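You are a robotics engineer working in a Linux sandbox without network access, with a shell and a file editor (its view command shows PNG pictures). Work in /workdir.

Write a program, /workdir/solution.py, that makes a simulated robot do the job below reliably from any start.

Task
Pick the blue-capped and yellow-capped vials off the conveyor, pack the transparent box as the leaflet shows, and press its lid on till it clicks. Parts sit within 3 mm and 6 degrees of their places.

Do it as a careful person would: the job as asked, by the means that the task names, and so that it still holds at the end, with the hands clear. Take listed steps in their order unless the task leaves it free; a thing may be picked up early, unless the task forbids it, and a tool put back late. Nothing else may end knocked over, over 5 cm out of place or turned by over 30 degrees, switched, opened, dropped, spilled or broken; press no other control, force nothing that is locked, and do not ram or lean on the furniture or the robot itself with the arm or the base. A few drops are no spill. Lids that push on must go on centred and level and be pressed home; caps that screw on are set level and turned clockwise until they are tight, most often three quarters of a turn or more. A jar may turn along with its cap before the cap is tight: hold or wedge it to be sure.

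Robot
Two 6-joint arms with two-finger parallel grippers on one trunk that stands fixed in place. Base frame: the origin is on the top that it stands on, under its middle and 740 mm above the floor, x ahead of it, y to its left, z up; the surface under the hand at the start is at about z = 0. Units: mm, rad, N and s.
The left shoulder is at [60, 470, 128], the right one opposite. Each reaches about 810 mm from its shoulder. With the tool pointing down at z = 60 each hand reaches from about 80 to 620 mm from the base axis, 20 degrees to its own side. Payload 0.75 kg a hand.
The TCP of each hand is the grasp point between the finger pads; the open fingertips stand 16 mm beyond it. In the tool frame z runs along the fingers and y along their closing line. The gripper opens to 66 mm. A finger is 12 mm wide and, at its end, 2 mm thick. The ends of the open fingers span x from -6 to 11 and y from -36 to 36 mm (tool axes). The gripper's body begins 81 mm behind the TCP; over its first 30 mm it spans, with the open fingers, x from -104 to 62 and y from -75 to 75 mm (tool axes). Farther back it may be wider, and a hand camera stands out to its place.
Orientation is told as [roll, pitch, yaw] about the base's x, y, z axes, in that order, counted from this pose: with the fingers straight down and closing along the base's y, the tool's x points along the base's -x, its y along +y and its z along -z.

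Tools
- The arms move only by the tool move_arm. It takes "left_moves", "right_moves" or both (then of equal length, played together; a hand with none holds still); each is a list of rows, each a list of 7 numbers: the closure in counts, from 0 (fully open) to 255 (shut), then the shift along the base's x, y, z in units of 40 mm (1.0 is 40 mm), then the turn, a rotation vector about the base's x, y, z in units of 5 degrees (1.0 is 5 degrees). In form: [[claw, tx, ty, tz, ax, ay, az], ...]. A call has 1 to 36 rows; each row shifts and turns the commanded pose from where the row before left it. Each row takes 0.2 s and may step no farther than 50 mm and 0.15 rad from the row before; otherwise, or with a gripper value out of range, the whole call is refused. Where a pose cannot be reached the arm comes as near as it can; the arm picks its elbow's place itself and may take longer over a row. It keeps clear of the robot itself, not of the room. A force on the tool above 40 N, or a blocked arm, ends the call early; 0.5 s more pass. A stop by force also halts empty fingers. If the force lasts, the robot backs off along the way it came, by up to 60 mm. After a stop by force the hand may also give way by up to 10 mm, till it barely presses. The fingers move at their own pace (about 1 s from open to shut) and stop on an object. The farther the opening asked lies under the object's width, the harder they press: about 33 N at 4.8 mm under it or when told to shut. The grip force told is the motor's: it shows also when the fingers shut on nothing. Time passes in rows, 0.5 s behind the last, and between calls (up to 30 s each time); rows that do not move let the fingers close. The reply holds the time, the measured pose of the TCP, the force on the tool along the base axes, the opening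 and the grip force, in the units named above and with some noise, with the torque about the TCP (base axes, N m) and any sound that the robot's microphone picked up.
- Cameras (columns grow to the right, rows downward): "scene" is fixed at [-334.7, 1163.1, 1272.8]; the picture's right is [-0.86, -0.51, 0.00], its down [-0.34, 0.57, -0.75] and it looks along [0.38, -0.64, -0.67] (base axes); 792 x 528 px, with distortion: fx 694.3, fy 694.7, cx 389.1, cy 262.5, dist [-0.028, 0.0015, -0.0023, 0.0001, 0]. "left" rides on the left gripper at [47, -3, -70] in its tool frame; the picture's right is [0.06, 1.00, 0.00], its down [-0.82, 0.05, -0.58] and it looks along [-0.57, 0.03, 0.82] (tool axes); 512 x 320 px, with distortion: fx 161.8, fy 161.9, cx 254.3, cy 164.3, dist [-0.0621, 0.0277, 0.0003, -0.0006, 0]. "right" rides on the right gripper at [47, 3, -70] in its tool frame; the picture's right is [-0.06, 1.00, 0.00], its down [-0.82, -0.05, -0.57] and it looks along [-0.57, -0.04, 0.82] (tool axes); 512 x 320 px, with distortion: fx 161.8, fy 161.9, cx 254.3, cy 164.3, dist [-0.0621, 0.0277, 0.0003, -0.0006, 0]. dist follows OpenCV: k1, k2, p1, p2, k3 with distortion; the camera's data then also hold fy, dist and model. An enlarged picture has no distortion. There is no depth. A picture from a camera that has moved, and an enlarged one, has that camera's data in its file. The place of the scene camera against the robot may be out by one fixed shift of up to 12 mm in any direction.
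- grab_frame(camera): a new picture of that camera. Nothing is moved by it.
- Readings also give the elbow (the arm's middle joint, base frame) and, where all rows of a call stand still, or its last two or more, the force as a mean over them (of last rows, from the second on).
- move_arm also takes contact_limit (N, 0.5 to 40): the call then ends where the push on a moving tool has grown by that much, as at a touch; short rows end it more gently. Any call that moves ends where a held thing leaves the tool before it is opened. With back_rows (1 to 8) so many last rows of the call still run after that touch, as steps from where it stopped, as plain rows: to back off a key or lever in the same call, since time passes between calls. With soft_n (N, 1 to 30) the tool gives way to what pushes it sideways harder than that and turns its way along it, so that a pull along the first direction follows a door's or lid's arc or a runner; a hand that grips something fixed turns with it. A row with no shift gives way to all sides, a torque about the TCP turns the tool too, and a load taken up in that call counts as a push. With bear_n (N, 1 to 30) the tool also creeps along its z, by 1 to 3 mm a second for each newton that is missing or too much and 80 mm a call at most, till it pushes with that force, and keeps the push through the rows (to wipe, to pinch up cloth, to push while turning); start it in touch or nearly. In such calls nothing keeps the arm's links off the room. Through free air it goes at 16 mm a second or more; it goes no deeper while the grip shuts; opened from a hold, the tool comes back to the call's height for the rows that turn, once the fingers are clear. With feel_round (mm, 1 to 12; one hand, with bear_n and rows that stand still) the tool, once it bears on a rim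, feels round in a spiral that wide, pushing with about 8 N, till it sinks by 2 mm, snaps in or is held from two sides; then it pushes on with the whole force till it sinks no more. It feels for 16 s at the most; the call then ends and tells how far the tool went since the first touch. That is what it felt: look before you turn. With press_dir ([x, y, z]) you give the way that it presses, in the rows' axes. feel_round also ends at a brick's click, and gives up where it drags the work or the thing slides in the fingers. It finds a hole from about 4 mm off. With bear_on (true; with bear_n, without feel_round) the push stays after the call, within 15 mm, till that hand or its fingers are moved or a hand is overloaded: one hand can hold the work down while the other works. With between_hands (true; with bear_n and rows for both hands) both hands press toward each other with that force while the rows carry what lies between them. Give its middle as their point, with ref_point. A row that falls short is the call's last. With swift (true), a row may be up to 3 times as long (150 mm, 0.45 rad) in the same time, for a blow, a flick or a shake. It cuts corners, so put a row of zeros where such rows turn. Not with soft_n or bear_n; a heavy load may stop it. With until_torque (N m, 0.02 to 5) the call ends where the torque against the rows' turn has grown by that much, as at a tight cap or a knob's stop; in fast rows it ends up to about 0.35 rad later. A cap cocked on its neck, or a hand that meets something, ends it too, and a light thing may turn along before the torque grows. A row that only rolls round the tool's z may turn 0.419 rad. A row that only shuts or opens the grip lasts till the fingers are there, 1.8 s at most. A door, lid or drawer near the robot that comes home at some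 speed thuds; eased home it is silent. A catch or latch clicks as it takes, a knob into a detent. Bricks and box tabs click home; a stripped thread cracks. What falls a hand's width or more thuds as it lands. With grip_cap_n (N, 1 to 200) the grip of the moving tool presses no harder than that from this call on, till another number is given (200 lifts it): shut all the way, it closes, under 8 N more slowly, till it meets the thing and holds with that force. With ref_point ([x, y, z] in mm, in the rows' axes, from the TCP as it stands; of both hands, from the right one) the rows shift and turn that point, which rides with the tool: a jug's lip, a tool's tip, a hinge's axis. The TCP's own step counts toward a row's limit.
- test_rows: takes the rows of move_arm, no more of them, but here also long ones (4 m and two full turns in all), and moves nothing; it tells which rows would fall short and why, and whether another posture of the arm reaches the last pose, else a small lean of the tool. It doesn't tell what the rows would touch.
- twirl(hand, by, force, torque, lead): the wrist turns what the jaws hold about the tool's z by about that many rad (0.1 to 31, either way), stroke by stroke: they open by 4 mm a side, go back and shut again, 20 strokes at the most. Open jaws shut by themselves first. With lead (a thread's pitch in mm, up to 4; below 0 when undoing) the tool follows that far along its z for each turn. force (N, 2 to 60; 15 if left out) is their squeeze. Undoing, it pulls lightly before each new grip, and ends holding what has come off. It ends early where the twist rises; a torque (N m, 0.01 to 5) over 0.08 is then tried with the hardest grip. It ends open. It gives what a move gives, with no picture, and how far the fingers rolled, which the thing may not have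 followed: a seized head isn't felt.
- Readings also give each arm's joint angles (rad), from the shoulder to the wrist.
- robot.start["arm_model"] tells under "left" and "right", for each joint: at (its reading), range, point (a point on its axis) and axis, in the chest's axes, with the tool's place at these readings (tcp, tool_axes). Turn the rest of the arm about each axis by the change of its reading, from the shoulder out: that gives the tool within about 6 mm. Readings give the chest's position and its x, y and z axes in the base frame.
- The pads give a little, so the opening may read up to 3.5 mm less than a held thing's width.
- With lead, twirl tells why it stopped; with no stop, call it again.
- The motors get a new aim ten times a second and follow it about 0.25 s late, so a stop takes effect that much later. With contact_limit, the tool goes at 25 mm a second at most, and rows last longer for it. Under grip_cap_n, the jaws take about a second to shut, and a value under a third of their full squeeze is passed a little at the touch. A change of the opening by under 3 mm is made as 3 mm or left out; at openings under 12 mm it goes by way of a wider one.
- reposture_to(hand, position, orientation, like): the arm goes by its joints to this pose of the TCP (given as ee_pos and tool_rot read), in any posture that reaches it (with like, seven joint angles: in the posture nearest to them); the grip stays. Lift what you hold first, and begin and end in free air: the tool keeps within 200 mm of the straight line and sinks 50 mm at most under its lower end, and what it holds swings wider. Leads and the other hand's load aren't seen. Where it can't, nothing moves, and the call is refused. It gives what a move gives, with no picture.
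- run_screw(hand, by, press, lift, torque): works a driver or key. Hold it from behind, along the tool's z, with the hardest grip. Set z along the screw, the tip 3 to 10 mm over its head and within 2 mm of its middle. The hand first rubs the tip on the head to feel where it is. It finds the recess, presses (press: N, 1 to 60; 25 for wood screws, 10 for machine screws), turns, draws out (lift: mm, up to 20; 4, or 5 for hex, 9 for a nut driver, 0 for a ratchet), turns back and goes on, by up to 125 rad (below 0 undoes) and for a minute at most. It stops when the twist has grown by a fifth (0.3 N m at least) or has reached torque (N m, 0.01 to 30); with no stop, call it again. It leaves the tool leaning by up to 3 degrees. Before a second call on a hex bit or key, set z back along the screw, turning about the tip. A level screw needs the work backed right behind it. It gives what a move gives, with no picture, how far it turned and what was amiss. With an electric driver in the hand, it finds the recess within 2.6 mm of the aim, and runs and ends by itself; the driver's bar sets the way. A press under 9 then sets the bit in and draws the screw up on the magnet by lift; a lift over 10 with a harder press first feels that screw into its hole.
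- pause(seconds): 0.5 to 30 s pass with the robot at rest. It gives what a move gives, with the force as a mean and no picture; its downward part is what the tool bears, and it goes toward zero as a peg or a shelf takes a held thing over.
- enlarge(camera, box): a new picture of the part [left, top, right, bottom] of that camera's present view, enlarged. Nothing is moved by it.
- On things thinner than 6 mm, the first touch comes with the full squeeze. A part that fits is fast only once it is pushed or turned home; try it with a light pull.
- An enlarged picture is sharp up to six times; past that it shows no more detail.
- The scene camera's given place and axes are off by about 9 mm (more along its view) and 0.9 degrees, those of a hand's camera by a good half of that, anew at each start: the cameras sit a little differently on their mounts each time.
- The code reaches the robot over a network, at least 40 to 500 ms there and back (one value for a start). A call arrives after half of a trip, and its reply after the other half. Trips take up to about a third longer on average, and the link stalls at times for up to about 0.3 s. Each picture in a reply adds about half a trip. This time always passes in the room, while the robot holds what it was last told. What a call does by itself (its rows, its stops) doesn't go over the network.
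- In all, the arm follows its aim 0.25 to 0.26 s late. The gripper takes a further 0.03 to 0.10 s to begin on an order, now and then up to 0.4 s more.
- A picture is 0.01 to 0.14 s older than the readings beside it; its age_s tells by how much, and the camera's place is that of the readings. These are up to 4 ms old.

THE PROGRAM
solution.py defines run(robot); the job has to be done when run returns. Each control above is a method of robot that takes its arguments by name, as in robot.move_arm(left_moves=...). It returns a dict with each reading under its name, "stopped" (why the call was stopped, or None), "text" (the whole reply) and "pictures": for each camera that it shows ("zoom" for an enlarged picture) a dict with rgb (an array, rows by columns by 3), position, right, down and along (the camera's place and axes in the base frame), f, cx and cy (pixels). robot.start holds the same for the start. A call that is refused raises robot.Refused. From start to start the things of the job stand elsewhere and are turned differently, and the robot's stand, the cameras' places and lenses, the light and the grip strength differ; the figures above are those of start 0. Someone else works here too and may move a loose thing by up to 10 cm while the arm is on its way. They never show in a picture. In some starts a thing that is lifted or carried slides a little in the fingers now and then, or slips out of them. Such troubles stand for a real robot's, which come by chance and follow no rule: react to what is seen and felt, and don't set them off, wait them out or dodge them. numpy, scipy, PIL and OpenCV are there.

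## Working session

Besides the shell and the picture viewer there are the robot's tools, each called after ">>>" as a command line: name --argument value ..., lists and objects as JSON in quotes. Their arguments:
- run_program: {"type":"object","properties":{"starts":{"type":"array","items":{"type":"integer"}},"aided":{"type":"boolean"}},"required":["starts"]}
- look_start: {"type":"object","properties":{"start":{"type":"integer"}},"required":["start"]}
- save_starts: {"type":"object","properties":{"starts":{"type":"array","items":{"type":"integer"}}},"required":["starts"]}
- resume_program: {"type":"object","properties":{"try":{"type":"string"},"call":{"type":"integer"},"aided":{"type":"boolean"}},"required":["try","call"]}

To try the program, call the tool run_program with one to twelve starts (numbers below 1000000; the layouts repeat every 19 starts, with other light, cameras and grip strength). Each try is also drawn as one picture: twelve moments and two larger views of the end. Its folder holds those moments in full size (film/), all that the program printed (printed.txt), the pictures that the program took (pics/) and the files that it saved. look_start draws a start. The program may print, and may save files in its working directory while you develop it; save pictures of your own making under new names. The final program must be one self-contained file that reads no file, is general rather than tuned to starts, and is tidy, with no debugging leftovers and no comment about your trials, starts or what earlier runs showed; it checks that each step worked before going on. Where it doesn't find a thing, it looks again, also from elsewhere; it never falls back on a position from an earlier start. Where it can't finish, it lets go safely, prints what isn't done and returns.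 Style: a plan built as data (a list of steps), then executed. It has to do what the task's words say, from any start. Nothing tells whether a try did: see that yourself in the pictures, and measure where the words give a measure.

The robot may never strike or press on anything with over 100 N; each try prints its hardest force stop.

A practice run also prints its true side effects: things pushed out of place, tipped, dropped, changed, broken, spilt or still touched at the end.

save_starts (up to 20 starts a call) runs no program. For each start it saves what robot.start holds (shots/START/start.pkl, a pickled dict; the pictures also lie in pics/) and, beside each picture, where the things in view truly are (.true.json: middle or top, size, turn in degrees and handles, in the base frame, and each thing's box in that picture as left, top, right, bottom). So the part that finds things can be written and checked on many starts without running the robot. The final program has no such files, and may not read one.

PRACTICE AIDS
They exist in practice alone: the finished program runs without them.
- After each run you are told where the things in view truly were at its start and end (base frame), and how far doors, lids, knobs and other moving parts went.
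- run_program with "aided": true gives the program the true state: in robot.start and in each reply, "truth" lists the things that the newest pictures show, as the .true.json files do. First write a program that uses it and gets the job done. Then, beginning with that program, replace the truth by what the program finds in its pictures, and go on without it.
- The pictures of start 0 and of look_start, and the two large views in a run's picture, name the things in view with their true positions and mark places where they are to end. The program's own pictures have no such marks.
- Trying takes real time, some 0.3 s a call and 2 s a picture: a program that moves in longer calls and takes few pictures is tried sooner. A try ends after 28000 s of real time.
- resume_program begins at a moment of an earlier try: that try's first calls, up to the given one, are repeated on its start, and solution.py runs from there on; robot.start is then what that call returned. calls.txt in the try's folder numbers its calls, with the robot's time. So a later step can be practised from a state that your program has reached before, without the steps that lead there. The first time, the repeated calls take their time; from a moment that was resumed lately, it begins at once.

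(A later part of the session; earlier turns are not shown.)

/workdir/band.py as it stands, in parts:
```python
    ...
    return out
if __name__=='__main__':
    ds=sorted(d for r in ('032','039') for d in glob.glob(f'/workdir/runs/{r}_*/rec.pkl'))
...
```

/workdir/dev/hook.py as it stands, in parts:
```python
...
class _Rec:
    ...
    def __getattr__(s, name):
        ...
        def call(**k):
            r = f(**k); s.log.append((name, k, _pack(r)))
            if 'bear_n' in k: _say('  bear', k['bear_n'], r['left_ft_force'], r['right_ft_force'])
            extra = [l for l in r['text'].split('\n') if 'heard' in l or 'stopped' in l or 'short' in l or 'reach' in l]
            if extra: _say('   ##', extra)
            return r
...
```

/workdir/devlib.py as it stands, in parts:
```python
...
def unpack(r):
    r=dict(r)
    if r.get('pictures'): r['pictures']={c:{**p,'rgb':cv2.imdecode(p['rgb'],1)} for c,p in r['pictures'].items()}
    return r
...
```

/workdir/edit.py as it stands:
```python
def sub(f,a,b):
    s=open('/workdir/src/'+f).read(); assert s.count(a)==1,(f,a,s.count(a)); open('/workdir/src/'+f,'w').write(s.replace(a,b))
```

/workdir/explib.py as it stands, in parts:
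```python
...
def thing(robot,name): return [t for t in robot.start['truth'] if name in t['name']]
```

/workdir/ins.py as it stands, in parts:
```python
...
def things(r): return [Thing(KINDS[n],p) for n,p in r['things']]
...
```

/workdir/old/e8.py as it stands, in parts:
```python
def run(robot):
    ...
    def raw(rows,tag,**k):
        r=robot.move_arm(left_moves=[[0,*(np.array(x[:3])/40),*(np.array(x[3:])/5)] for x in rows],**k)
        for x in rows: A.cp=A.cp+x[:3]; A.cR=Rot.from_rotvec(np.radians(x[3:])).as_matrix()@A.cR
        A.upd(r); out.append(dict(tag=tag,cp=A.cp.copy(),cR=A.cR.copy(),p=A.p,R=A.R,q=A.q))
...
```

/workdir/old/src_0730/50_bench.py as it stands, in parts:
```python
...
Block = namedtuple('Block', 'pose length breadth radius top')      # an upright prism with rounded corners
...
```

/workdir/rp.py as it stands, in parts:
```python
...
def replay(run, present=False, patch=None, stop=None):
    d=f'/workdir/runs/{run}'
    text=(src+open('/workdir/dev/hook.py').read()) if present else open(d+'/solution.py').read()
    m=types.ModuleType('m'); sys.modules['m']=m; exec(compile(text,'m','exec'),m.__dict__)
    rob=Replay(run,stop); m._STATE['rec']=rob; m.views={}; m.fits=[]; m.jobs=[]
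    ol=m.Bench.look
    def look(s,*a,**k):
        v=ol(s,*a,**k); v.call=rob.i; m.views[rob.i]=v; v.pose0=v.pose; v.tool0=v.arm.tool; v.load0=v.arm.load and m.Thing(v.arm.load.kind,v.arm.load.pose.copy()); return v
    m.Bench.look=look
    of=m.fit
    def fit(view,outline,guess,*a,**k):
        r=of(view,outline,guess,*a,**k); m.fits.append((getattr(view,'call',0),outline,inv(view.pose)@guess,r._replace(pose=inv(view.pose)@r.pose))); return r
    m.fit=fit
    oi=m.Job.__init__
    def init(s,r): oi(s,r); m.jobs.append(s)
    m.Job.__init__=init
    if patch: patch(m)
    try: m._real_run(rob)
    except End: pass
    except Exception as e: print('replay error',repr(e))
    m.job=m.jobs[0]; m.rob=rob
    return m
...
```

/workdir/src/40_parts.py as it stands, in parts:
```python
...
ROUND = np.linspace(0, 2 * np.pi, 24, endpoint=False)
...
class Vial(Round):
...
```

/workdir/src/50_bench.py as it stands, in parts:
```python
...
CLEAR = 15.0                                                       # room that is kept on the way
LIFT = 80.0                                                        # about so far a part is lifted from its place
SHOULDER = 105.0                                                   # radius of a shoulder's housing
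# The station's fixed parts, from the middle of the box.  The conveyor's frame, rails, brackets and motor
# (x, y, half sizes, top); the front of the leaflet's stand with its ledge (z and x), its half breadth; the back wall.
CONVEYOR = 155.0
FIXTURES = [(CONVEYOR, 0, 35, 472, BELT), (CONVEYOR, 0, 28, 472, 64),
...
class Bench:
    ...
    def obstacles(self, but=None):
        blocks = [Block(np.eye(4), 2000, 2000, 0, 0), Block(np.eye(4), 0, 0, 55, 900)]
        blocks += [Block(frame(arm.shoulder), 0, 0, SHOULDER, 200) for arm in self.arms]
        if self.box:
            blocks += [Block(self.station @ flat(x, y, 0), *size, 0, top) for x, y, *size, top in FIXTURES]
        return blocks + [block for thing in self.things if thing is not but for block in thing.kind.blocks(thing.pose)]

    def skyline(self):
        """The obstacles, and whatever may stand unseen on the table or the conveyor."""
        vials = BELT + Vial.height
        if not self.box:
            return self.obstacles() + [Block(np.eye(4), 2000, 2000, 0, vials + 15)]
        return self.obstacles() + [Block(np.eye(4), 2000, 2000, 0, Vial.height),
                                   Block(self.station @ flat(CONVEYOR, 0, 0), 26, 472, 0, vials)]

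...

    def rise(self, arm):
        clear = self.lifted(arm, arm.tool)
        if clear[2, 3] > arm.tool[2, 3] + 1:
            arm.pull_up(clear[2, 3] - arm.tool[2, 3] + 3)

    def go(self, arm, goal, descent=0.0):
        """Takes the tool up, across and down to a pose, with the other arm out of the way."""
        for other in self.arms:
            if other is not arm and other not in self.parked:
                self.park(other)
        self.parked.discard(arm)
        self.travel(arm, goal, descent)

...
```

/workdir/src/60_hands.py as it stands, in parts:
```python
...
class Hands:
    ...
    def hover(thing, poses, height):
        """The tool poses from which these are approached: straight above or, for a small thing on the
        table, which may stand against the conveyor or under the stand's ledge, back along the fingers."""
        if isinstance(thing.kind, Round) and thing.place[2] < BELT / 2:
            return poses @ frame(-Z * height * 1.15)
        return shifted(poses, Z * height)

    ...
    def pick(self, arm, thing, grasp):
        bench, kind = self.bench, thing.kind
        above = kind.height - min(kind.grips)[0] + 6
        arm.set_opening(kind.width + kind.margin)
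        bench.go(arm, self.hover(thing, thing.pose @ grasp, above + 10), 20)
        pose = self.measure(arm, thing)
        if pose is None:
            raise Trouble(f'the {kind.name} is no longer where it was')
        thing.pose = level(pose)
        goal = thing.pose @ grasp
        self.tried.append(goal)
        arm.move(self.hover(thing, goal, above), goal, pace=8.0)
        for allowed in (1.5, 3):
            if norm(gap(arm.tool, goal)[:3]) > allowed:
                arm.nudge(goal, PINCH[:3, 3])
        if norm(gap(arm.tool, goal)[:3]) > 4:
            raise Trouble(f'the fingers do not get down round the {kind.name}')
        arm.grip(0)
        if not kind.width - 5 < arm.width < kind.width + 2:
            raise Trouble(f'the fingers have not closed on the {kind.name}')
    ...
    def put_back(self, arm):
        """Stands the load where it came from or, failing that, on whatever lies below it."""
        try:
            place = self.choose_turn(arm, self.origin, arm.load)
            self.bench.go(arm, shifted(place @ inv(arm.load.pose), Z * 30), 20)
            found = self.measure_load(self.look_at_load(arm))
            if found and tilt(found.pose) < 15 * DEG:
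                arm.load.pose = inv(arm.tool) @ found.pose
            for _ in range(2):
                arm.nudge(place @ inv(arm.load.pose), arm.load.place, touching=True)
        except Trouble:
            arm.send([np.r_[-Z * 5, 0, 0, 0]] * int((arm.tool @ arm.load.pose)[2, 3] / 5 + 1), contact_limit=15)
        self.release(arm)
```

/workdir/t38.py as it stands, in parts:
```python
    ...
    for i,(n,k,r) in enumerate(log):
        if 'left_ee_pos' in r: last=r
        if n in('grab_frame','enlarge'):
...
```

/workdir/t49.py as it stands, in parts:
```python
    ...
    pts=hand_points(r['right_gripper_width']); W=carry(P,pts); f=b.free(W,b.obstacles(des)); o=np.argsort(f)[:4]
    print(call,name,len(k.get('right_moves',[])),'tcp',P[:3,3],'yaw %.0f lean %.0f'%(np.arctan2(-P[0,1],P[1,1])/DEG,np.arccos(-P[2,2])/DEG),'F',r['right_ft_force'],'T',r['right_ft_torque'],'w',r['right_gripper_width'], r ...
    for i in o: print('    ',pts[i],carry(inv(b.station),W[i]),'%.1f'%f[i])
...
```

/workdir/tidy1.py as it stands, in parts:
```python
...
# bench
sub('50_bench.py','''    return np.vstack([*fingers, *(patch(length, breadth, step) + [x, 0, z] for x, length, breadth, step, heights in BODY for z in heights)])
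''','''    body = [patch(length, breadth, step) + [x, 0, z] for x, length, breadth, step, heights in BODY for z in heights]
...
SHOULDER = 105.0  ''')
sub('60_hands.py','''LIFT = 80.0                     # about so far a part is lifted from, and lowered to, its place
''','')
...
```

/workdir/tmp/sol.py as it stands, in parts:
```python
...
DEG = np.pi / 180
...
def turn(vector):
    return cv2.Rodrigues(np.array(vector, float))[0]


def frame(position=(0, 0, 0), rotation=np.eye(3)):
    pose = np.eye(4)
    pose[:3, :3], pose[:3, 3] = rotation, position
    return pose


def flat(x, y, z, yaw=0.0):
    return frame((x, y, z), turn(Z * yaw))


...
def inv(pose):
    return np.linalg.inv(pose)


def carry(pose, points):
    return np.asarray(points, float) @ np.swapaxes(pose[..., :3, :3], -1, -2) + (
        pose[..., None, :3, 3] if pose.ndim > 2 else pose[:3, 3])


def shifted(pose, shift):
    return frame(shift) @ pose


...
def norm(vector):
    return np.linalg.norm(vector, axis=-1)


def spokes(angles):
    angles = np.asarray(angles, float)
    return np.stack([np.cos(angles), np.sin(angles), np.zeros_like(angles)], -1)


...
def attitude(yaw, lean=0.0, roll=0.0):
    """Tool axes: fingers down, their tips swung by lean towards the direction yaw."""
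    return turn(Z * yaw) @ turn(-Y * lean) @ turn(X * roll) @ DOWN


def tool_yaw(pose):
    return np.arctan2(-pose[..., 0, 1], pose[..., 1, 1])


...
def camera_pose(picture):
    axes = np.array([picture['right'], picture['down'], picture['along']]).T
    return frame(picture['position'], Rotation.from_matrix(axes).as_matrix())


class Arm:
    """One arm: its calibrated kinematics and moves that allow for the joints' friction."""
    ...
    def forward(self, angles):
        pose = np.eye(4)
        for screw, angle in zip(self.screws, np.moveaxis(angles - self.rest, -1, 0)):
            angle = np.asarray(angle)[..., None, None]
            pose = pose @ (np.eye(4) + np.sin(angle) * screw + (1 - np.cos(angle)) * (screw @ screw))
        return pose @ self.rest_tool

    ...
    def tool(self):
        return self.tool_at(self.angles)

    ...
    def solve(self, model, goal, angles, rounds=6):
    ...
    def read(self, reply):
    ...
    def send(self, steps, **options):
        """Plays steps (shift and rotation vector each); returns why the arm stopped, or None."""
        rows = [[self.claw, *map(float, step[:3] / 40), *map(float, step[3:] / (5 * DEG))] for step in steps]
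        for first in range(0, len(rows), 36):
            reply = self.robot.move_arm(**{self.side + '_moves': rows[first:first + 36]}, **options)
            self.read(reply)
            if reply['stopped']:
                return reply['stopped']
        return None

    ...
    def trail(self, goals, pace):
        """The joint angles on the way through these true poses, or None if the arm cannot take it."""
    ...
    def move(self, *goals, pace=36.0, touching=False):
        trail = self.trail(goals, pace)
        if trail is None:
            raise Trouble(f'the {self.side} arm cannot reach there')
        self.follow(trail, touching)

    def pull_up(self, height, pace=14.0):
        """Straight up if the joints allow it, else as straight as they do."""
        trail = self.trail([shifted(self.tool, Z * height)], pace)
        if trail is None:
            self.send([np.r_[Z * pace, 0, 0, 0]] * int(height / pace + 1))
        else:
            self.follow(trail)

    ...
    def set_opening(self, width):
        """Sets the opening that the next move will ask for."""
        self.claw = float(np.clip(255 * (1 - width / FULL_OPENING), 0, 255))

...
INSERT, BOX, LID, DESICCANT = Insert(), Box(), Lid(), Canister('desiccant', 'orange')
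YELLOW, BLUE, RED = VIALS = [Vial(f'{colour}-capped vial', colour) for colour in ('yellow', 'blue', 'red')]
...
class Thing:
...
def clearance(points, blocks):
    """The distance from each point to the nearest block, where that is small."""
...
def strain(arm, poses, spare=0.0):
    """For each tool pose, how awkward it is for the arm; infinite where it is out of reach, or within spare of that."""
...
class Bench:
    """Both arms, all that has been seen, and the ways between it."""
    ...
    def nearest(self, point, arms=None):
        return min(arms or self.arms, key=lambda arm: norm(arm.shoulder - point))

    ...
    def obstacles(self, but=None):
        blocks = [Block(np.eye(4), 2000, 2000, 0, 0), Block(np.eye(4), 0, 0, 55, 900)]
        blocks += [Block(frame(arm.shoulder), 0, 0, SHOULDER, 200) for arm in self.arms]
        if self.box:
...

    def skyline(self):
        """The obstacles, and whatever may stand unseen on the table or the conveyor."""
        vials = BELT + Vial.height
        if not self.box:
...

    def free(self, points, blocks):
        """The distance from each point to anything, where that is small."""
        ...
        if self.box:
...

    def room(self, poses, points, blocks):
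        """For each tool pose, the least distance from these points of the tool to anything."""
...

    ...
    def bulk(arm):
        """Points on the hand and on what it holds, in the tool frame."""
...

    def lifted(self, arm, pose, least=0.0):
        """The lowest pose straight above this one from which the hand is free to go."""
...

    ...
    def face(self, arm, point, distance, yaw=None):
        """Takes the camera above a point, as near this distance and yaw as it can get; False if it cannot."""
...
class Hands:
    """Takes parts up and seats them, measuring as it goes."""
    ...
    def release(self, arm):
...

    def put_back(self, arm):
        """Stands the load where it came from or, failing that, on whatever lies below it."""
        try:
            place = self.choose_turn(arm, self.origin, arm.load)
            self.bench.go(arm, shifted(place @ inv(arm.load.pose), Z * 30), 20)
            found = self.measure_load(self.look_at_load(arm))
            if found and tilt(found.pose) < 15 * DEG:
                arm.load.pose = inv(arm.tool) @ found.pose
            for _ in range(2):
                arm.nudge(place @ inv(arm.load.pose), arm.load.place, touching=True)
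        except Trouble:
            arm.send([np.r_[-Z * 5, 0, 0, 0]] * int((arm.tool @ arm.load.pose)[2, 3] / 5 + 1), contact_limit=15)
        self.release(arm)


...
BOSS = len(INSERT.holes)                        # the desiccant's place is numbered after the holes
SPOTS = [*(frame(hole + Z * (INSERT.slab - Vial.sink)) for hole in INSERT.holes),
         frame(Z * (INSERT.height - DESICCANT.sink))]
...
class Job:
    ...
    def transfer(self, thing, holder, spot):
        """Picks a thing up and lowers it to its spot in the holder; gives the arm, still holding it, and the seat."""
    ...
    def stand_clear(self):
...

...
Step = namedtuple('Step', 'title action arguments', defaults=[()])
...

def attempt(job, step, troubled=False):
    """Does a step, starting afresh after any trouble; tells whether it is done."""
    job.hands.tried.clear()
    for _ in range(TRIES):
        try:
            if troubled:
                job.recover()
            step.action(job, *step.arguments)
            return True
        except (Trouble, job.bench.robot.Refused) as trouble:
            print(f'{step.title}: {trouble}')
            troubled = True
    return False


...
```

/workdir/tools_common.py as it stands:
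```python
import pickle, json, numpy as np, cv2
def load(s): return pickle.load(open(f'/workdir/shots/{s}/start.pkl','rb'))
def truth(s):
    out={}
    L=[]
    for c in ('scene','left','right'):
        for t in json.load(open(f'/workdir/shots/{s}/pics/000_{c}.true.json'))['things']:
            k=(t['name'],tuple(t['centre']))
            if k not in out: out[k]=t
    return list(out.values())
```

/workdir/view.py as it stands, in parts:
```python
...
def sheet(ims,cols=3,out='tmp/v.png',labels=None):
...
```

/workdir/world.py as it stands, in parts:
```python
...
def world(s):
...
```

```bash
cd /workdir && cat > tmp/x1.py <<'EOF'
import sys; sys.path.insert(0,'/workdir')
from rp import *
def patch(m):
    ot=m.Bench.travel
    def travel(s,arm,goal,descent=0.0):
        c=m._STATE['rec'].i
        if c>=383 and c<398:
            P,B=s.bulk(arm),s.skyline()
            print(c,arm.side,'tool',arm.tool[:3,3],'yaw %.0f'%(tool_yaw(arm.tool)/DEG),'room',s.room(arm.tool,P,B),'post',clearance(carry(arm.tool,P),[B[1]]).min(),'goal',goal[:3,3],s.room(goal,P,B),'end',s.lifted(arm,goal,descent)[:3,3],'angles',arm.angles/DEG,'strain',strain(arm,arm.tool[None]))
            print('    limits',(arm.limits/DEG).T)
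        return ot(s,arm,goal,descent)
    m.Bench.travel=travel
m=replay('041_start570',patch=patch,stop=399)
for c in range(384,398):
    n,k,r=m.rob.log[c-1]
    if n=='move_arm': print(c,len(k.get('left_moves',[])),r['left_ee_pos'],r['left_ft_force'],r['left_gripper_width'],[l for l in r['text'].split('\n') if 'reach' in l or 'stopped' in l])
EOF
python tmp/x1.py 2>&1 | cut -c1-300
```

```text
383 right tool [202.08 -75.63 233.44] yaw 75 room 60.0 post 60.0 goal [ 269.8 -450.   270. ] 60.0 end [ 269.8 -450.   270. ] angles [70.87 13.05 72.   -1.68 94.85 -2.41] strain [0.]
    limits [[-175.   -104.      6.88 -175.      6.88 -175.  ]
 [ 175.     70.    178.    175.    126.    175.  ]]
384 left tool [273.36 449.39 277.23] yaw -5 room 60.0 post 60.0 goal [119.37 -92.65  70.92] 4.637132618450565 end [119.37 -92.65  90.92] angles [  5.47 -27.05 106.85  -1.52  99.98   0.27] strain [0.]
    limits [[-175.   -104.      6.88 -175.      6.88 -175.  ]
 [ 175.     70.    178.    175.    126.    175.  ]]
394 left tool [118.33 -96.88 102.5 ] yaw -75 room 4.473441213283564 post 4.473441213283564 goal [274.63  73.75 108.97] 18.0 end [274.63  73.75 128.97] angles [85.96 32.83 68.77 -7.07 59.97 11.81] strain [0.02]
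    limits [[-175.   -104.      6.88 -175.      6.88 -175.  ]
 [ 175.     70.    178.    175.    126.    175.  ]]
put the desiccant into the middle of the insert: the left arm has no clear way
394 left tool [118.33 -96.88 102.5 ] yaw -75 room 4.473441213283564 post 4.473441213283564 goal [119.76 -93.33  73.31] -17.66219982129453 end [119.76 -93.33 105.31] angles [85.96 32.83 68.77 -7.07 59.97 11.81] strain [0.02]
    limits [[-175.   -104.      6.88 -175.      6.88 -175.  ]
 [ 175.     70.    178.    175.    126.    175.  ]]
396 left tool [117.74 -96.45  94.39] yaw -75 room 4.2120645352534325 post 4.2120645352534325 goal [269.8 450.  270. ] 60.0 end [269.8 450.  270. ] angles [85.95 32.65 70.8  -7.   57.42 11.83] strain [0.02]
    limits [[-175.   -104.      6.88 -175.      6.88 -175.  ]
 [ 175.     70.    178.    175.    126.    175.  ]]
put the desiccant into the middle of the insert: the left arm has no clear way
397 left tool [117.65 -96.6   93.99] yaw -75 room 4.165395813913406 post 4.165395813913406 goal [269.8 450.  270. ] 60.0 end [269.8 450.  270. ] angles [85.96 32.64 70.93 -6.99 57.21 11.81] strain [0.02]
    limits [[-175.   -104.      6.88 -175.      6.88 -175.  ]
 [ 175.     70.    178.    175.    126.    175.  ]]
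put the desiccant into the middle of the insert: the left arm has no clear way
put the desiccant into the middle of the insert: the left arm has no clear way
put the desiccant into the middle of the insert: the left arm has no clear way
384 0 [272.1, 455.2, 278.4] [2.6, -0.2, -1.1] 29.0 []
385 26 [120.3, -91.0, 76.9] [0.0, 15.1, -0.1] 29.0 []
386 3 [121.3, -91.6, 67.0] [-0.5, -3.2, 4.2] 29.0 []
388 8 [127.3, -100.9, 39.1] [-1.8, 15.3, 0.4] 29.0 []
389 3 [125.2, -103.3, 40.2] [-1.0, 16.2, -1.8] 29.0 []
390 3 [124.4, -103.6, 40.5] [0.2, 10.0, 0.8] 17.8 []
391 3 [124.3, -103.8, 40.5] [-0.3, 9.6, 1.6] 17.8 []
392 6 [122.1, -94.2, 60.7] [1.7, -12.2, -4.7] 17.8 []
393 5 [121.1, -97.1, 99.1] [0.3, 0.2, -7.0] 17.8 []
395 12 [120.8, -97.9, 96.5] [0.2, -6.7, -0.2] 17.8 ["stopped in row 3 (left hand): the force on the tool changed by as much as was asked; the commanded pose now lies on the row's line, as far along as the tool got"]
396 3 [120.5, -96.7, 91.2] [1.3, -14.9, 0.2] 24.8 []
397 3 [120.4, -96.8, 90.7] [0.8, -14.9, -0.1] 30.7 []
```

```bash
cd /workdir && cat > tmp/x2.py <<'EOF'
import sys; sys.path.insert(0,'/workdir')
from devlib import *
st,log=pickle.load(open('runs/041_start570/rec.pkl','rb')); st=unpack(st)
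p=st['pictures']['scene']; T=inv(camera_pose(p)); s=4
im=cv2.resize(np.asarray(p['rgb']).astype(np.uint8),None,fx=s,fy=s,interpolation=cv2.INTER_CUBIC)
def px(P):
    Q=carry(T,P); return np.c_[Q[:,0]/Q[:,2]*p['f']+p['cx'],Q[:,1]/Q[:,2]*p['f']+p['cy']]
a=np.linspace(0,2*np.pi,60)
for r,z,c in ((55,0,(255,0,0)),(55,25,(255,0,0)),(25,80,(0,255,0)),(25,200,(0,255,0)),(25,400,(0,255,0))):
    for x,y in px(r*spokes(a)+Z*z): cv2.circle(im,(int((x+.5)*s),int((y+.5)*s)),1,c,-1)
c=(px(np.array([[0,0,150.]]))[0]*s).astype(int)
im=im[max(0,c[1]-450):c[1]+450,max(0,c[0]-600):c[0]+600]
cv2.imwrite('tmp/v.png',np.clip(im[...,::-1]*1.5,0,255).astype(np.uint8))
EOF
python tmp/x2.py
```

```text
(no output)
```

View /workdir/tmp/v.png

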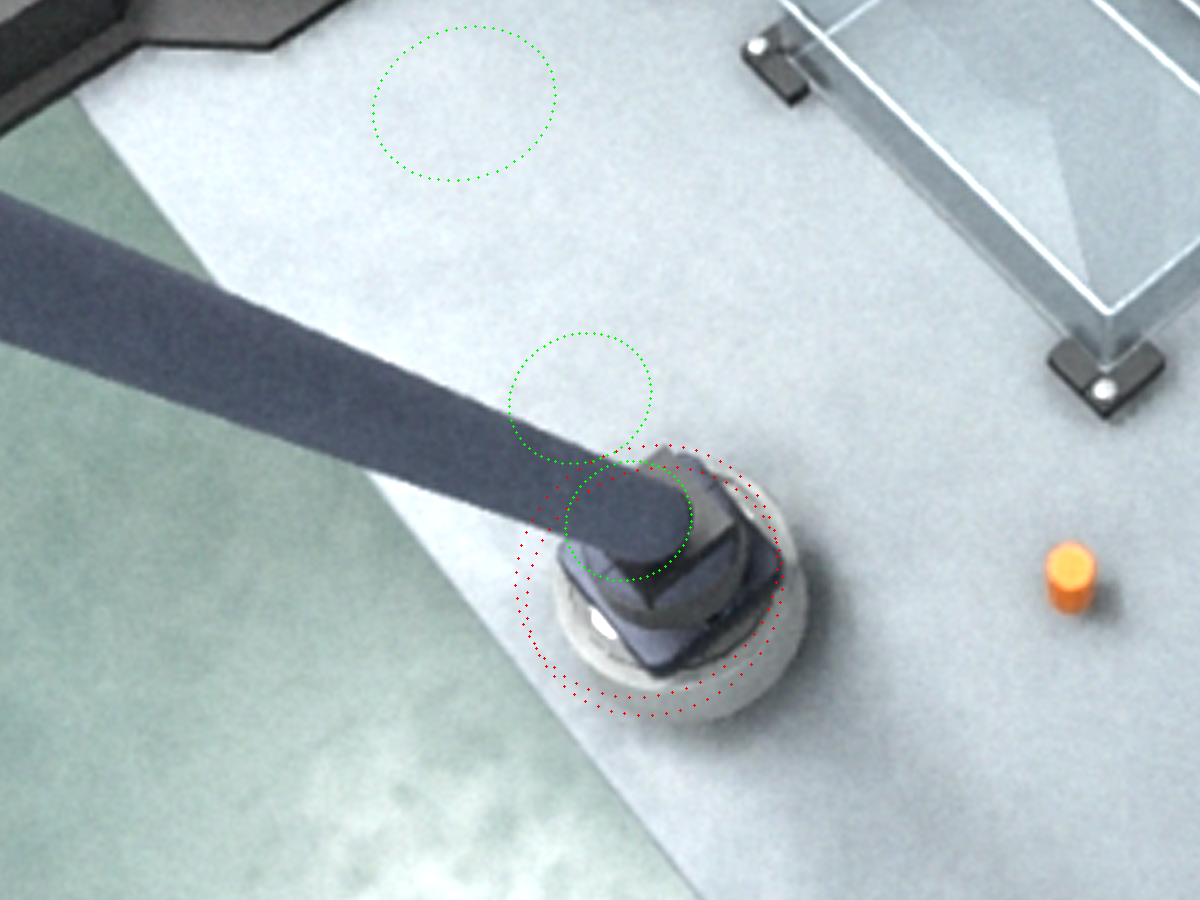

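```bash
cd /workdir && cat world.py | head -80; grep -l "import.*world\|from world" *.py; cat src/10_geometry.py; python - <<'EOF'
import sys; sys.path.insert(0,'/workdir')
from devlib import *
ims=[]
for s in (300,305,311,320,333,349,352,371,378,388,391,398):
    st=pickle.load(open(f'shots/{s}/start.pkl','rb')); p=st['pictures']['scene']
    ims.append(cv2.resize(np.asarray(p['rgb']).astype(np.uint8),None,fx=0.5,fy=0.5,interpolation=cv2.INTER_AREA))
h=min(i.shape[0] for i in ims); w=min(i.shape[1] for i in ims)
sheet([i[:h,:w] for i in ims],4)
EOF
```

```text
from devlib import *
BY={0:75,1:25,2:-125,8:25,9:75,11:25,12:75,13:75,14:25,15:125,16:75,17:125}
def world(s):
    st=load(s); job=Job(Fake(st)); b=job.bench; T=truth(s)
    vi=np.array([t['centre'] for t in T if 'capped' in t['name']]); conv=np.round((np.median(vi[:,0])-30)/50)*50+30
    b.box=job.box=Thing(BOX,flat(conv-155,BY.get(s,-25),0,-90*DEG)); job.insert=Thing(INSERT,job.box.pose@frame(Z*4))
    b.things=[job.box,job.insert]; d={}
    for t in T:
        k={'blue':BLUE,'yell':YELLOW,'red-':RED,'desi':DESICCANT,'tran':LID,'vial':INSERT}.get(t['name'][:4])
        if k: d.setdefault(k,[]).append(Thing(k,flat(*t['centre'][:2],50 if k in VIALS else 0,t['yaw']*DEG)))
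    d.setdefault(RED,[Thing(RED,flat(conv+4,BY.get(s,-25)-59,50))])
    for a in b.arms: a.calibrated=True
    return job,d
def show(g): 
    return 'lean %.0f yaw %.0f z %.0f'%(np.arccos(-g[2,2])/DEG,np.arctan2(-g[0,1],g[1,1])/DEG,g[2,3])
t22.py
t30.py
t31.py
t32.py

# ---------------------------------------------------------------- geometry

def turn(vector):
    return cv2.Rodrigues(np.array(vector, float))[0]


def frame(position=(0, 0, 0), rotation=np.eye(3)):
    pose = np.eye(4)
    pose[:3, :3], pose[:3, 3] = rotation, position
    return pose


def flat(x, y, z, yaw=0.0):
    return frame((x, y, z), turn(Z * yaw))


def twist(vector):
    return frame(vector[:3], turn(vector[3:]))


def untwist(pose):
    return np.concatenate([pose[..., :3, 3], Rotation.from_matrix(pose[..., :3, :3]).as_rotvec()], -1)


def inv(pose):
    return np.linalg.inv(pose)


def carry(pose, points):
    return np.asarray(points, float) @ np.swapaxes(pose[..., :3, :3], -1, -2) + (
        pose[..., None, :3, 3] if pose.ndim > 2 else pose[:3, 3])


def shifted(pose, shift):
    return frame(shift) @ pose


def gap(start, goal):
    """Shift and rotation vector, in base axes, that lead from one pose to the other."""
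    rotation = goal[..., :3, :3] @ np.swapaxes(start[..., :3, :3], -1, -2)
    return np.concatenate([goal[..., :3, 3] - start[..., :3, 3], Rotation.from_matrix(rotation).as_rotvec()], -1)


def wrap(angle, period=2 * np.pi):
    return (angle + period / 2) % period - period / 2


def heading(pose):
    return np.arctan2(pose[1, 0], pose[0, 0])


def tilt(pose):
    return np.arccos(np.clip(pose[2, 2], -1, 1))


def norm(vector):
    return np.linalg.norm(vector, axis=-1)


def spokes(angles):
    angles = np.asarray(angles, float)
    return np.stack([np.cos(angles), np.sin(angles), np.zeros_like(angles)], -1)


DOWN = np.diag([-1.0, 1.0, -1.0])


def attitude(yaw, lean=0.0, roll=0.0):
    """Tool axes: fingers down, their tips swung by lean towards the direction yaw."""
    return turn(Z * yaw) @ turn(-Y * lean) @ turn(X * roll) @ DOWN


def tool_yaw(pose):
    return np.arctan2(-pose[..., 0, 1], pose[..., 1, 1])
```

View /workdir/tmp/v.png

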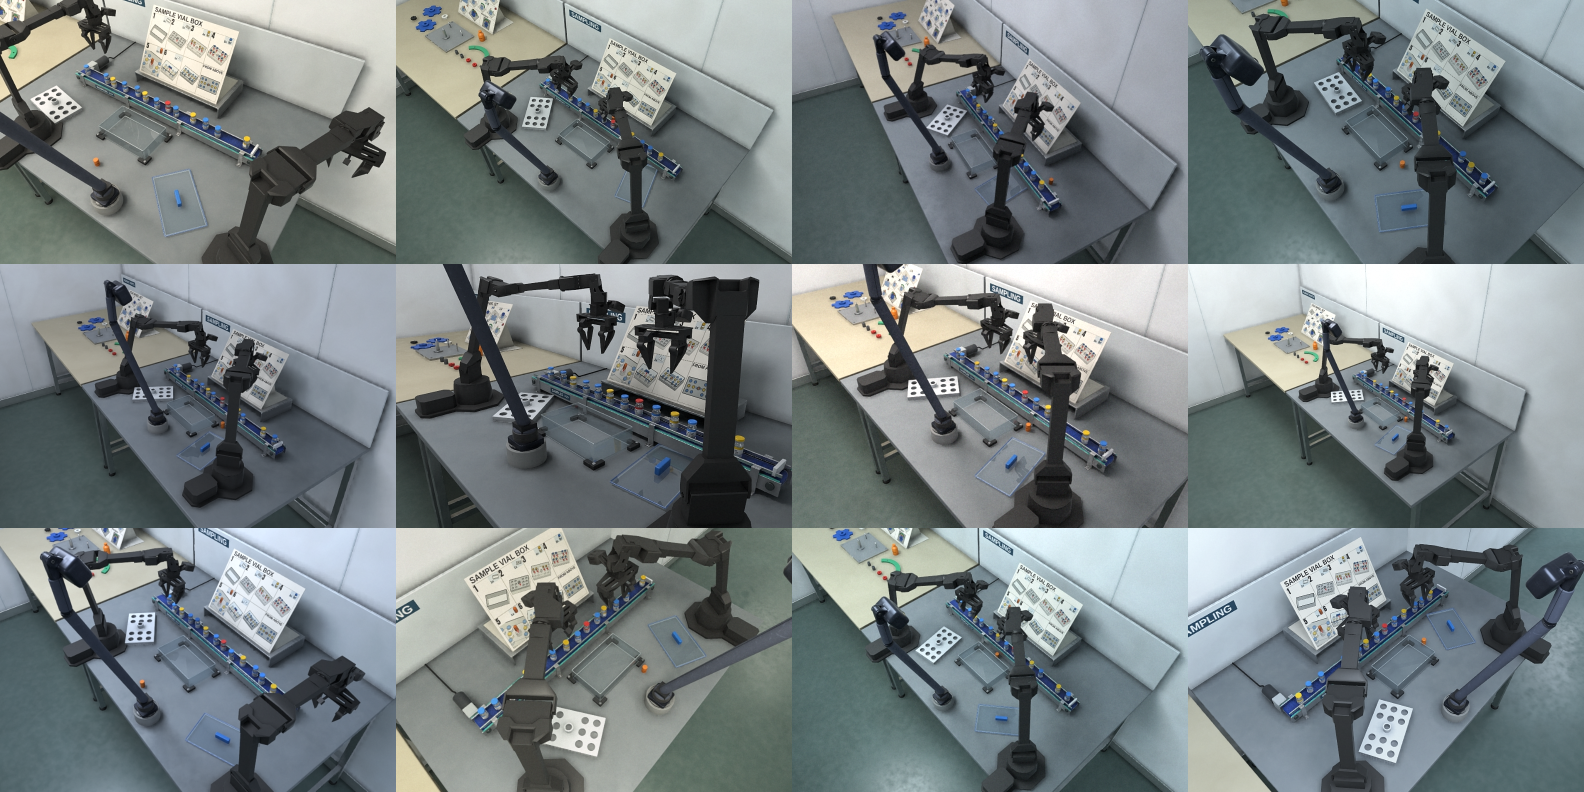

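```bash
cd /workdir && cat > kin.py <<'EOF'
# geometry-only rehearsal of the transfers with parts moved about at random
from world import *
import sol, io, contextlib
from multiprocessing import Pool
rng=np.random.default_rng(0)
def follow(self,trail,touching=False):
    self.angles=np.array(trail[-1])+rng.normal(size=6)*np.array([.06,.25,.12,.05,.07,.05])*DEG*(0.3 if len(trail)<6 else 1)
def send(self,steps,**o):
    pose=self.forward(self.angles)
    for s in steps:
        pose=frame(pose[:3,3]+s[:3],turn(s[3:])@pose[:3,:3]); self.angles=np.clip(self.solve(self.forward,pose,self.angles),*self.limits.T)
    if 'contact_limit' in o: print('   fallback put down')
    if 'bear_n' in o: self.heard='snap'
def grip(self,width):
    self.set_opening(width); self.width=width or W[0].width-1
W=[None]
Arm.follow,Arm.send,Arm.grip=follow,send,grip
def measure(self,arm,thing): W[0]=thing.kind; return thing.pose
Hands.measure=measure
Hands.check_load=lambda s,arm:None
Hands.inspect=lambda s,arm,holder:holder.pose
Hands.sinks=lambda s,*a:True
Hands.look_at_load=lambda s,arm:None
Hands.measure_load=staticmethod(lambda v,*a:None)
Bench.look=lambda s,*a,**k:None
sol.fit=lambda *a,**k:types.SimpleNamespace(share=0)
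def outline(t):
    k=t.kind
    return carry(t.pose,(k.hull if isinstance(k,Round) else np.vstack([k.hull,patch(k.length,k.breadth,20)]))+Z*5)
def case(a):
    s,name,seed=a; global rng; rng=np.random.default_rng(seed)
    job,d=world(s); b=job.bench; kind={'d':DESICCANT,'l':LID,'i':INSERT,'v':BLUE}[name]
    t0=d[kind][rng.integers(len(d[kind]))]
    others=[t for k in d for t in d[k] if t is not t0 and (name=='i' or k in (LID,RED) or name=='v' and k is not INSERT)]
    if name=='i': b.things=[b.box]; job.insert=None
    if name in 'dl':
        for n in range(12+(name=='l')): job.packed[n]=Thing(DESICCANT if n==12 else BLUE,job.insert.pose@SPOTS[n]); b.things.append(job.packed[n])
    for _ in range(300):
        r,a_=100*np.sqrt(rng.random()),rng.random()*7
        sh=r*spokes(a_) if name!='v' else np.array([rng.uniform(-8,8),rng.uniform(-100,100),0])
        t=Thing(kind,shifted(t0.pose,sh)@flat(0,0,0,rng.uniform(-.3,.3)))
        blocks=[bl for bl in b.obstacles()[1:] if name!='v' or bl.top>70]+[bl for o in others for bl in o.kind.blocks(o.pose)]
        if name=='v' and abs(carry(inv(b.station),t.place)[1])>450: continue
        inbox=np.all(np.abs(carry(inv(b.box.pose),outline(t))[:,:2])<(130,85),axis=1).any()
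        if b.free(outline(t),blocks).min()>1 and not inbox and outline(t)[:,0].min()>-20: break
    else: return None
    seen=[o for o in others if o.kind in VIALS and (name=='v' or o.kind is RED and name!='i')]
    cur=[t.pose]; ow=Hands.put_back
    def step(job):
        b.things=[x for x in b.things if x not in seen]+seen
        th=Thing(kind,cur[0]); b.things.append(th)
        if not b.face(b.nearest(th.place),th.place+Z*15,300): print('   cannot face')
        if name=='i': arm,seat=job.transfer(th,b.box,frame(Z*BOX.floor))
        elif name=='l': arm,seat=job.transfer(th,b.box,frame(Z*(BOX.height-LID.sink)))
        else: arm,seat=job.transfer(th,job.insert,SPOTS[BOSS if name=='d' else rng.integers(12)])
        job.hands.release(arm); job.stand_clear()
    out=io.StringIO()
    with contextlib.redirect_stdout(out):
        for arm in b.arms: arm.angles=arm.solve(arm.tool_at,frame(arm.shoulder*[1,1,0]+[210,-arm.sign*20,270],attitude(0)),np.array([0,-27,107,0,100,0])*DEG,30); b.parked.add(arm)
        ok=attempt(job,Step('',step))
    return s,name,seed,t.place,carry(inv(b.station),t.place),ok,out.getvalue()
if __name__=='__main__':
    names,n=sys.argv[1],int(sys.argv[2]); cases=[(s,c,1000*s+i) for c in names for s in range(19) for i in range(n)]
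    with Pool(2) as p: R=[r for r in p.imap(case,cases,4) if r]
    for s,name,seed,pl,rel,ok,text in R:
        if text:
            L=text.strip().split('\n'); print(s,name,seed,pl[:2].round(),'rel',rel[:2].round(),'ok' if ok else 'FAIL',len(L),sorted(set(l.strip(': ') for l in L)))
    print(len(R),'cases',sum(not r[5] for r in R),'failed',sum(bool(r[6]) for r in R),'troubled')
EOF
nproc; time python kin.py d 12 2>&1 | cut -c1-220
```

```text
2
multiprocessing.pool.RemoteTraceback: 
"""
Traceback (most recent call last):
  File "/workdir/tmp/sol.py", line 1583, in attempt
    step.action(job, *step.arguments)
    ~~~~~~~~~~~^^^^^^^^^^^^^^^^^^^^^^
  File "/workdir/kin.py", line 55, in step
    else: arm,seat=job.transfer(th,job.insert,SPOTS[BOSS if name=='d' else rng.integers(12)])
                   ~~~~~~~~~~~~^^^^^^^^^^^^^^^^^^^^^^^^^^^^^^^^^^^^^^^^^^^^^^^^^^^^^^^^^^^^^^
  File "/workdir/tmp/sol.py", line 1444, in transfer
    arm, grasp = self.hands.choose_arm(thing, holder.pose @ spot)
                 ~~~~~~~~~~~~~~~~~~~~~^^^^^^^^^^^^^^^^^^^^^^^^^^^
  File "/workdir/tmp/sol.py", line 1157, in choose_arm
    raise Trouble(f'there is no way to grip the {thing.kind.name}')
sol.Trouble: there is no way to grip the desiccant

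During handling of the above exception, another exception occurred:

Traceback (most recent call last):
  File "/workdir/kin.py", line 60, in case
    ok=attempt(job,Step('',step))
  File "/workdir/tmp/sol.py", line 1585, in attempt
    except (Trouble, job.bench.robot.Refused) as trouble:
                     ^^^^^^^^^^^^^^^^^^^^^^^
AttributeError: 'Fake' object has no attribute 'Refused'
"""

The above exception was the direct cause of the following exception:

Traceback (most recent call last):
  File "/workdir/kin.py", line 64, in <module>
    with Pool(2) as p: R=[r for r in p.imap(case,cases,4) if r]
                                     ~~~~~~^^^^^^^^^^^^^^
AttributeError: 'Fake' object has no attribute 'Refused'
real	0m9.952s
user	0m18.897s
sys	0m0.419s
```

```bash
cd /workdir && sed -i 's/^W=\[None\]/W=[None]; Fake.Refused=KeyError/' kin.py && time OMP_NUM_THREADS=1 python kin.py d 16 2>&1 | cut -c1-220
```

```text
1 d 1006 [476. -34.] rel [201. -59.] FAIL 8 ['there is no way to grip the desiccant']
1 d 1008 [538.  -6.] rel [263. -31.] FAIL 8 ['there is no way to grip the desiccant']
1 d 1010 [479.  -1.] rel [204. -26.] FAIL 8 ['there is no way to grip the desiccant']
1 d 1012 [542. -23.] rel [267. -48.] FAIL 8 ['there is no way to grip the desiccant']
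1 d 1014 [488. -73.] rel [213. -98.] FAIL 8 ['there is no way to grip the desiccant']
1 d 1015 [477. -37.] rel [202. -62.] FAIL 8 ['there is no way to grip the desiccant']
3 d 3008 [478. -81.] rel [203. -56.] FAIL 8 ['there is no way to grip the desiccant']
4 d 4008 [130. -39.] rel [-145.  -14.] FAIL 9 ['fallback put down', 'the right arm has no clear way']
5 d 5000 [ 96. -46.] rel [-179.  -21.] FAIL 9 ['fallback put down', 'the left arm has no clear way', 'the right arm has no clear way']
5 d 5005 [ 75. -86.] rel [-200.  -61.] FAIL 9 ['fallback put down', 'the right arm has no clear way']
6 d 6002 [ 455. -168.] rel [ 280. -143.] FAIL 8 ['there is no way to grip the desiccant']
6 d 6006 [452. -65.] rel [277. -40.] FAIL 8 ['there is no way to grip the desiccant']
6 d 6014 [ 459. -170.] rel [ 284. -145.] FAIL 8 ['there is no way to grip the desiccant']
9 d 9008 [98. 56.] rel [-177.  -19.] FAIL 9 ['fallback put down', 'the left arm has no clear way']
11 d 11001 [477.  34.] rel [202.   9.] FAIL 8 ['there is no way to grip the desiccant']
11 d 11002 [478.  41.] rel [203.  16.] FAIL 8 ['there is no way to grip the desiccant']
12 d 12000 [477.  20.] rel [202. -55.] FAIL 8 ['there is no way to grip the desiccant']
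12 d 12003 [477. -41.] rel [ 202. -116.] FAIL 8 ['there is no way to grip the desiccant']
12 d 12006 [547. -15.] rel [272. -90.] FAIL 8 ['there is no way to grip the desiccant']
12 d 12008 [479. -52.] rel [ 204. -127.] FAIL 8 ['there is no way to grip the desiccant']
12 d 12011 [544. -62.] rel [ 269. -137.] FAIL 8 ['there is no way to grip the desiccant']
12 d 12013 [547. -32.] rel [ 272. -107.] FAIL 8 ['there is no way to grip the desiccant']
12 d 12014 [558. -98.] rel [ 283. -173.] FAIL 8 ['there is no way to grip the desiccant']
13 d 13000 [553.  53.] rel [278. -22.] FAIL 8 ['there is no way to grip the desiccant']
13 d 13001 [544.  20.] rel [269. -55.] FAIL 8 ['there is no way to grip the desiccant']
13 d 13003 [553. -26.] rel [ 278. -101.] FAIL 8 ['there is no way to grip the desiccant']
13 d 13005 [538. -38.] rel [ 263. -113.] FAIL 8 ['there is no way to grip the desiccant']
13 d 13006 [486.   2.] rel [211. -73.] FAIL 8 ['there is no way to grip the desiccant']
13 d 13007 [552. -33.] rel [ 277. -108.] FAIL 8 ['there is no way to grip the desiccant']
13 d 13008 [557. -57.] rel [ 282. -132.] FAIL 8 ['there is no way to grip the desiccant']
13 d 13012 [480.   8.] rel [205. -67.] FAIL 8 ['there is no way to grip the desiccant']
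14 d 14000 [ 500. -188.] rel [ 275. -213.] FAIL 8 ['there is no way to grip the desiccant']
304 cases 32 failed 32 troubled
real	4m4.694s
user	7m53.619s
sys	0m2.250s
```

```bash
cd /workdir && cat > tmp/moves.py <<'EOF'
import re,glob,numpy as np
num=r'-?\d+\.?\d*'; n=0
for d in sorted(glob.glob('/workdir/runs/0*')):
    try: L=open(d+'/log.txt').read().split('\n')
    except OSError: continue
    n+=1; box=None; last=None; pend=None
    for l in L:
        if 'learn' in l and ' box ' in l: box=np.array([float(x) for x in re.findall(num,l.split('box')[1])][1:3])
        if ' grasp ' in l:
            kind=l.split()[3]; p=np.array([float(x) for x in re.findall(num,l.split('[',2)[2])][:2])
            if pend is not None and box is not None and kind==pend[0]: print(d[-12:],kind,'rel from',(pend[1]-box).round(),'to',(p-box).round(),'abs',p.round(),'by %.0f'%np.linalg.norm(p-pend[1]))
            pend=None; last=(kind,p)
        if 'TROUBLE' in l and 'no longer' in l: pend=last
print(n)
EOF
python tmp/moves.py
```

```text
/021_start18 insert rel from [-149.  259.] to [-54. 280.] abs [228. 257.] by 98
022_start105 desiccant rel from [  81. -157.] to [  62. -220.] abs [ 250. -244.] by 66
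022_start109 desiccant rel from [ 210. -250.] to [ 209. -254.] abs [ 439. -230.] by 4
023_start119 desiccant rel from [-160.  -36.] to [-184.  -95.] abs [  94. -121.] by 64
023_start123 desiccant rel from [-134.   19.] to [-117.   93.] abs [155. 166.] by 76
024_start131 desiccant rel from [-215.   13.] to [-204.  103.] abs [ 71. 227.] by 90
026_start200 desiccant rel from [  81. -157.] to [  78. -251.] abs [ 265. -275.] by 94
034_start506 insert rel from [ -4. 291.] to [-52. 320.] abs [226. 399.] by 56
039_start534 desiccant rel from [ 211. -290.] to [ 234. -376.] abs [ 501. -499.] by 89
040_start349 insert rel from [-14. 299.] to [-95. 352.] abs [ 89. 330.] by 97
041_start523 desiccant rel from [  81. -157.] to [  58. -247.] abs [ 245. -272.] by 93
041_start544 desiccant rel from [ 242. -116.] to [ 236. -206.] abs [ 512. -126.] by 90
041_start562 insert rel from [-77. 272.] to [ -7. 233.] abs [266. 255.] by 80
041_start575 desiccant rel from [-161.  -35.] to [-95.   2.] abs [184. -24.] by 76
115
```

```bash
cd /workdir && python - <<'EOF'
from edit import sub
sub('50_bench.py', '''        blocks = [Block(np.eye(4), 2000, 2000, 0, 0), Block(np.eye(4), 0, 0, 55, 900)]
        blocks += [Block(frame(arm.shoulder), 0, 0, SHOULDER, 200) for arm in self.arms]
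''', '''        blocks = [TABLE, *TRUNK, *(Block(frame(arm.shoulder), 0, 0, SHOULDER, 200) for arm in self.arms)]
''')
sub('50_bench.py', '''SHOULDER = 105.0                                                   # radius of a shoulder's housing
''', '''SHOULDER = 105.0                                                   # radius of a shoulder's housing
TABLE = Block(np.eye(4), 2000, 2000, 0, 0)
TRUNK = Block(np.eye(4), 0, 0, 55, 100), Block(frame(-X * 10), 0, 0, 35, 900)      # its foot, and the mast behind
''')
sub('50_bench.py', '''            return self.obstacles() + [Block(np.eye(4), 2000, 2000, 0, vials + 15)]
        return self.obstacles() + [Block(np.eye(4), 2000, 2000, 0, Vial.height),
''', '''            return self.obstacles() + [TABLE._replace(top=vials + 15)]
        return self.obstacles() + [TABLE._replace(top=Vial.height),
''')
sub('50_bench.py', '''    def rise(self, arm):
        clear = self.lifted(arm, arm.tool)
        if clear[2, 3] > arm.tool[2, 3] + 1:
            arm.pull_up(clear[2, 3] - arm.tool[2, 3] + 3)
''', '''    def rise(self, arm):
        """Takes the hand up till it is free to go and, if it is then close beside something tall, away from that."""
        clear = self.lifted(arm, arm.tool)
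        if clear[2, 3] > arm.tool[2, 3] + 1:
            arm.pull_up(clear[2, 3] - arm.tool[2, 3] + 3)
        poses = np.array([shifted(arm.tool, 20 * way) for way in (0 * Z, Z, *spokes(ROUND))])
        room = self.room(poses, self.bulk(arm), self.skyline())
        if room[0] < CLEAR / 2:
            arm.move(poses[np.argmax(np.where(np.isfinite(strain(arm, poses)), room, -np.inf))], pace=10.0)
''')
sub('60_hands.py', '''        arm.set_opening(kind.width + kind.margin)
        bench.go(arm, self.hover(thing, thing.pose @ grasp, above + 10), 20)
''', '''        arm.set_opening(kind.width + kind.margin)
        self.tried.append(thing.pose @ grasp)
        bench.go(arm, self.hover(thing, thing.pose @ grasp, above + 10), 20)
''')
sub('60_hands.py', '''        goal = thing.pose @ grasp
        self.tried.append(goal)
''', '''        goal = thing.pose @ grasp
''')
sub('60_hands.py', "contact_limit=15)", "contact_limit=28)")
EOF
awk 'length>120' src/*.py
cat >> kin.py <<'EOF'
EOF
python - <<'EOF'
import re
s=open('/workdir/kin.py').read()
s=s.replace("    out=io.StringIO()\n","    out=io.StringIO(); sol.TRIES=4\n")
open('/workdir/kin.py','w').write(s)
EOF
time OMP_NUM_THREADS=1 python kin.py d 16 2>&1 | cut -c1-220 | grep -v "4 \['there is no way to grip the desiccant'\]"
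```

```text
304 cases 28 failed 28 troubled
real	2m33.632s
user	4m59.791s
sys	0m1.547s
```

```bash
cd /workdir && time OMP_NUM_THREADS=1 python kin.py li 16 2>&1 | cut -c1-220
```

```text
15 l 15002 [ 192. -207.] rel [ -83. -332.] FAIL 4 ['there is no way to grip the lid']
15 l 15004 [ 138. -216.] rel [-137. -341.] FAIL 4 ['there is no way to grip the lid']
15 l 15008 [ 188. -249.] rel [ -87. -374.] FAIL 4 ['there is no way to grip the lid']
15 l 15012 [ 178. -177.] rel [ -97. -302.] FAIL 4 ['there is no way to grip the lid']
15 l 15014 [ 186. -259.] rel [ -89. -384.] FAIL 4 ['there is no way to grip the lid']
17 l 17012 [ 112. -222.] rel [-163. -347.] FAIL 4 ['there is no way to grip the lid']
604 cases 6 failed 6 troubled
real	4m56.116s
user	9m34.028s
sys	0m4.324s
```

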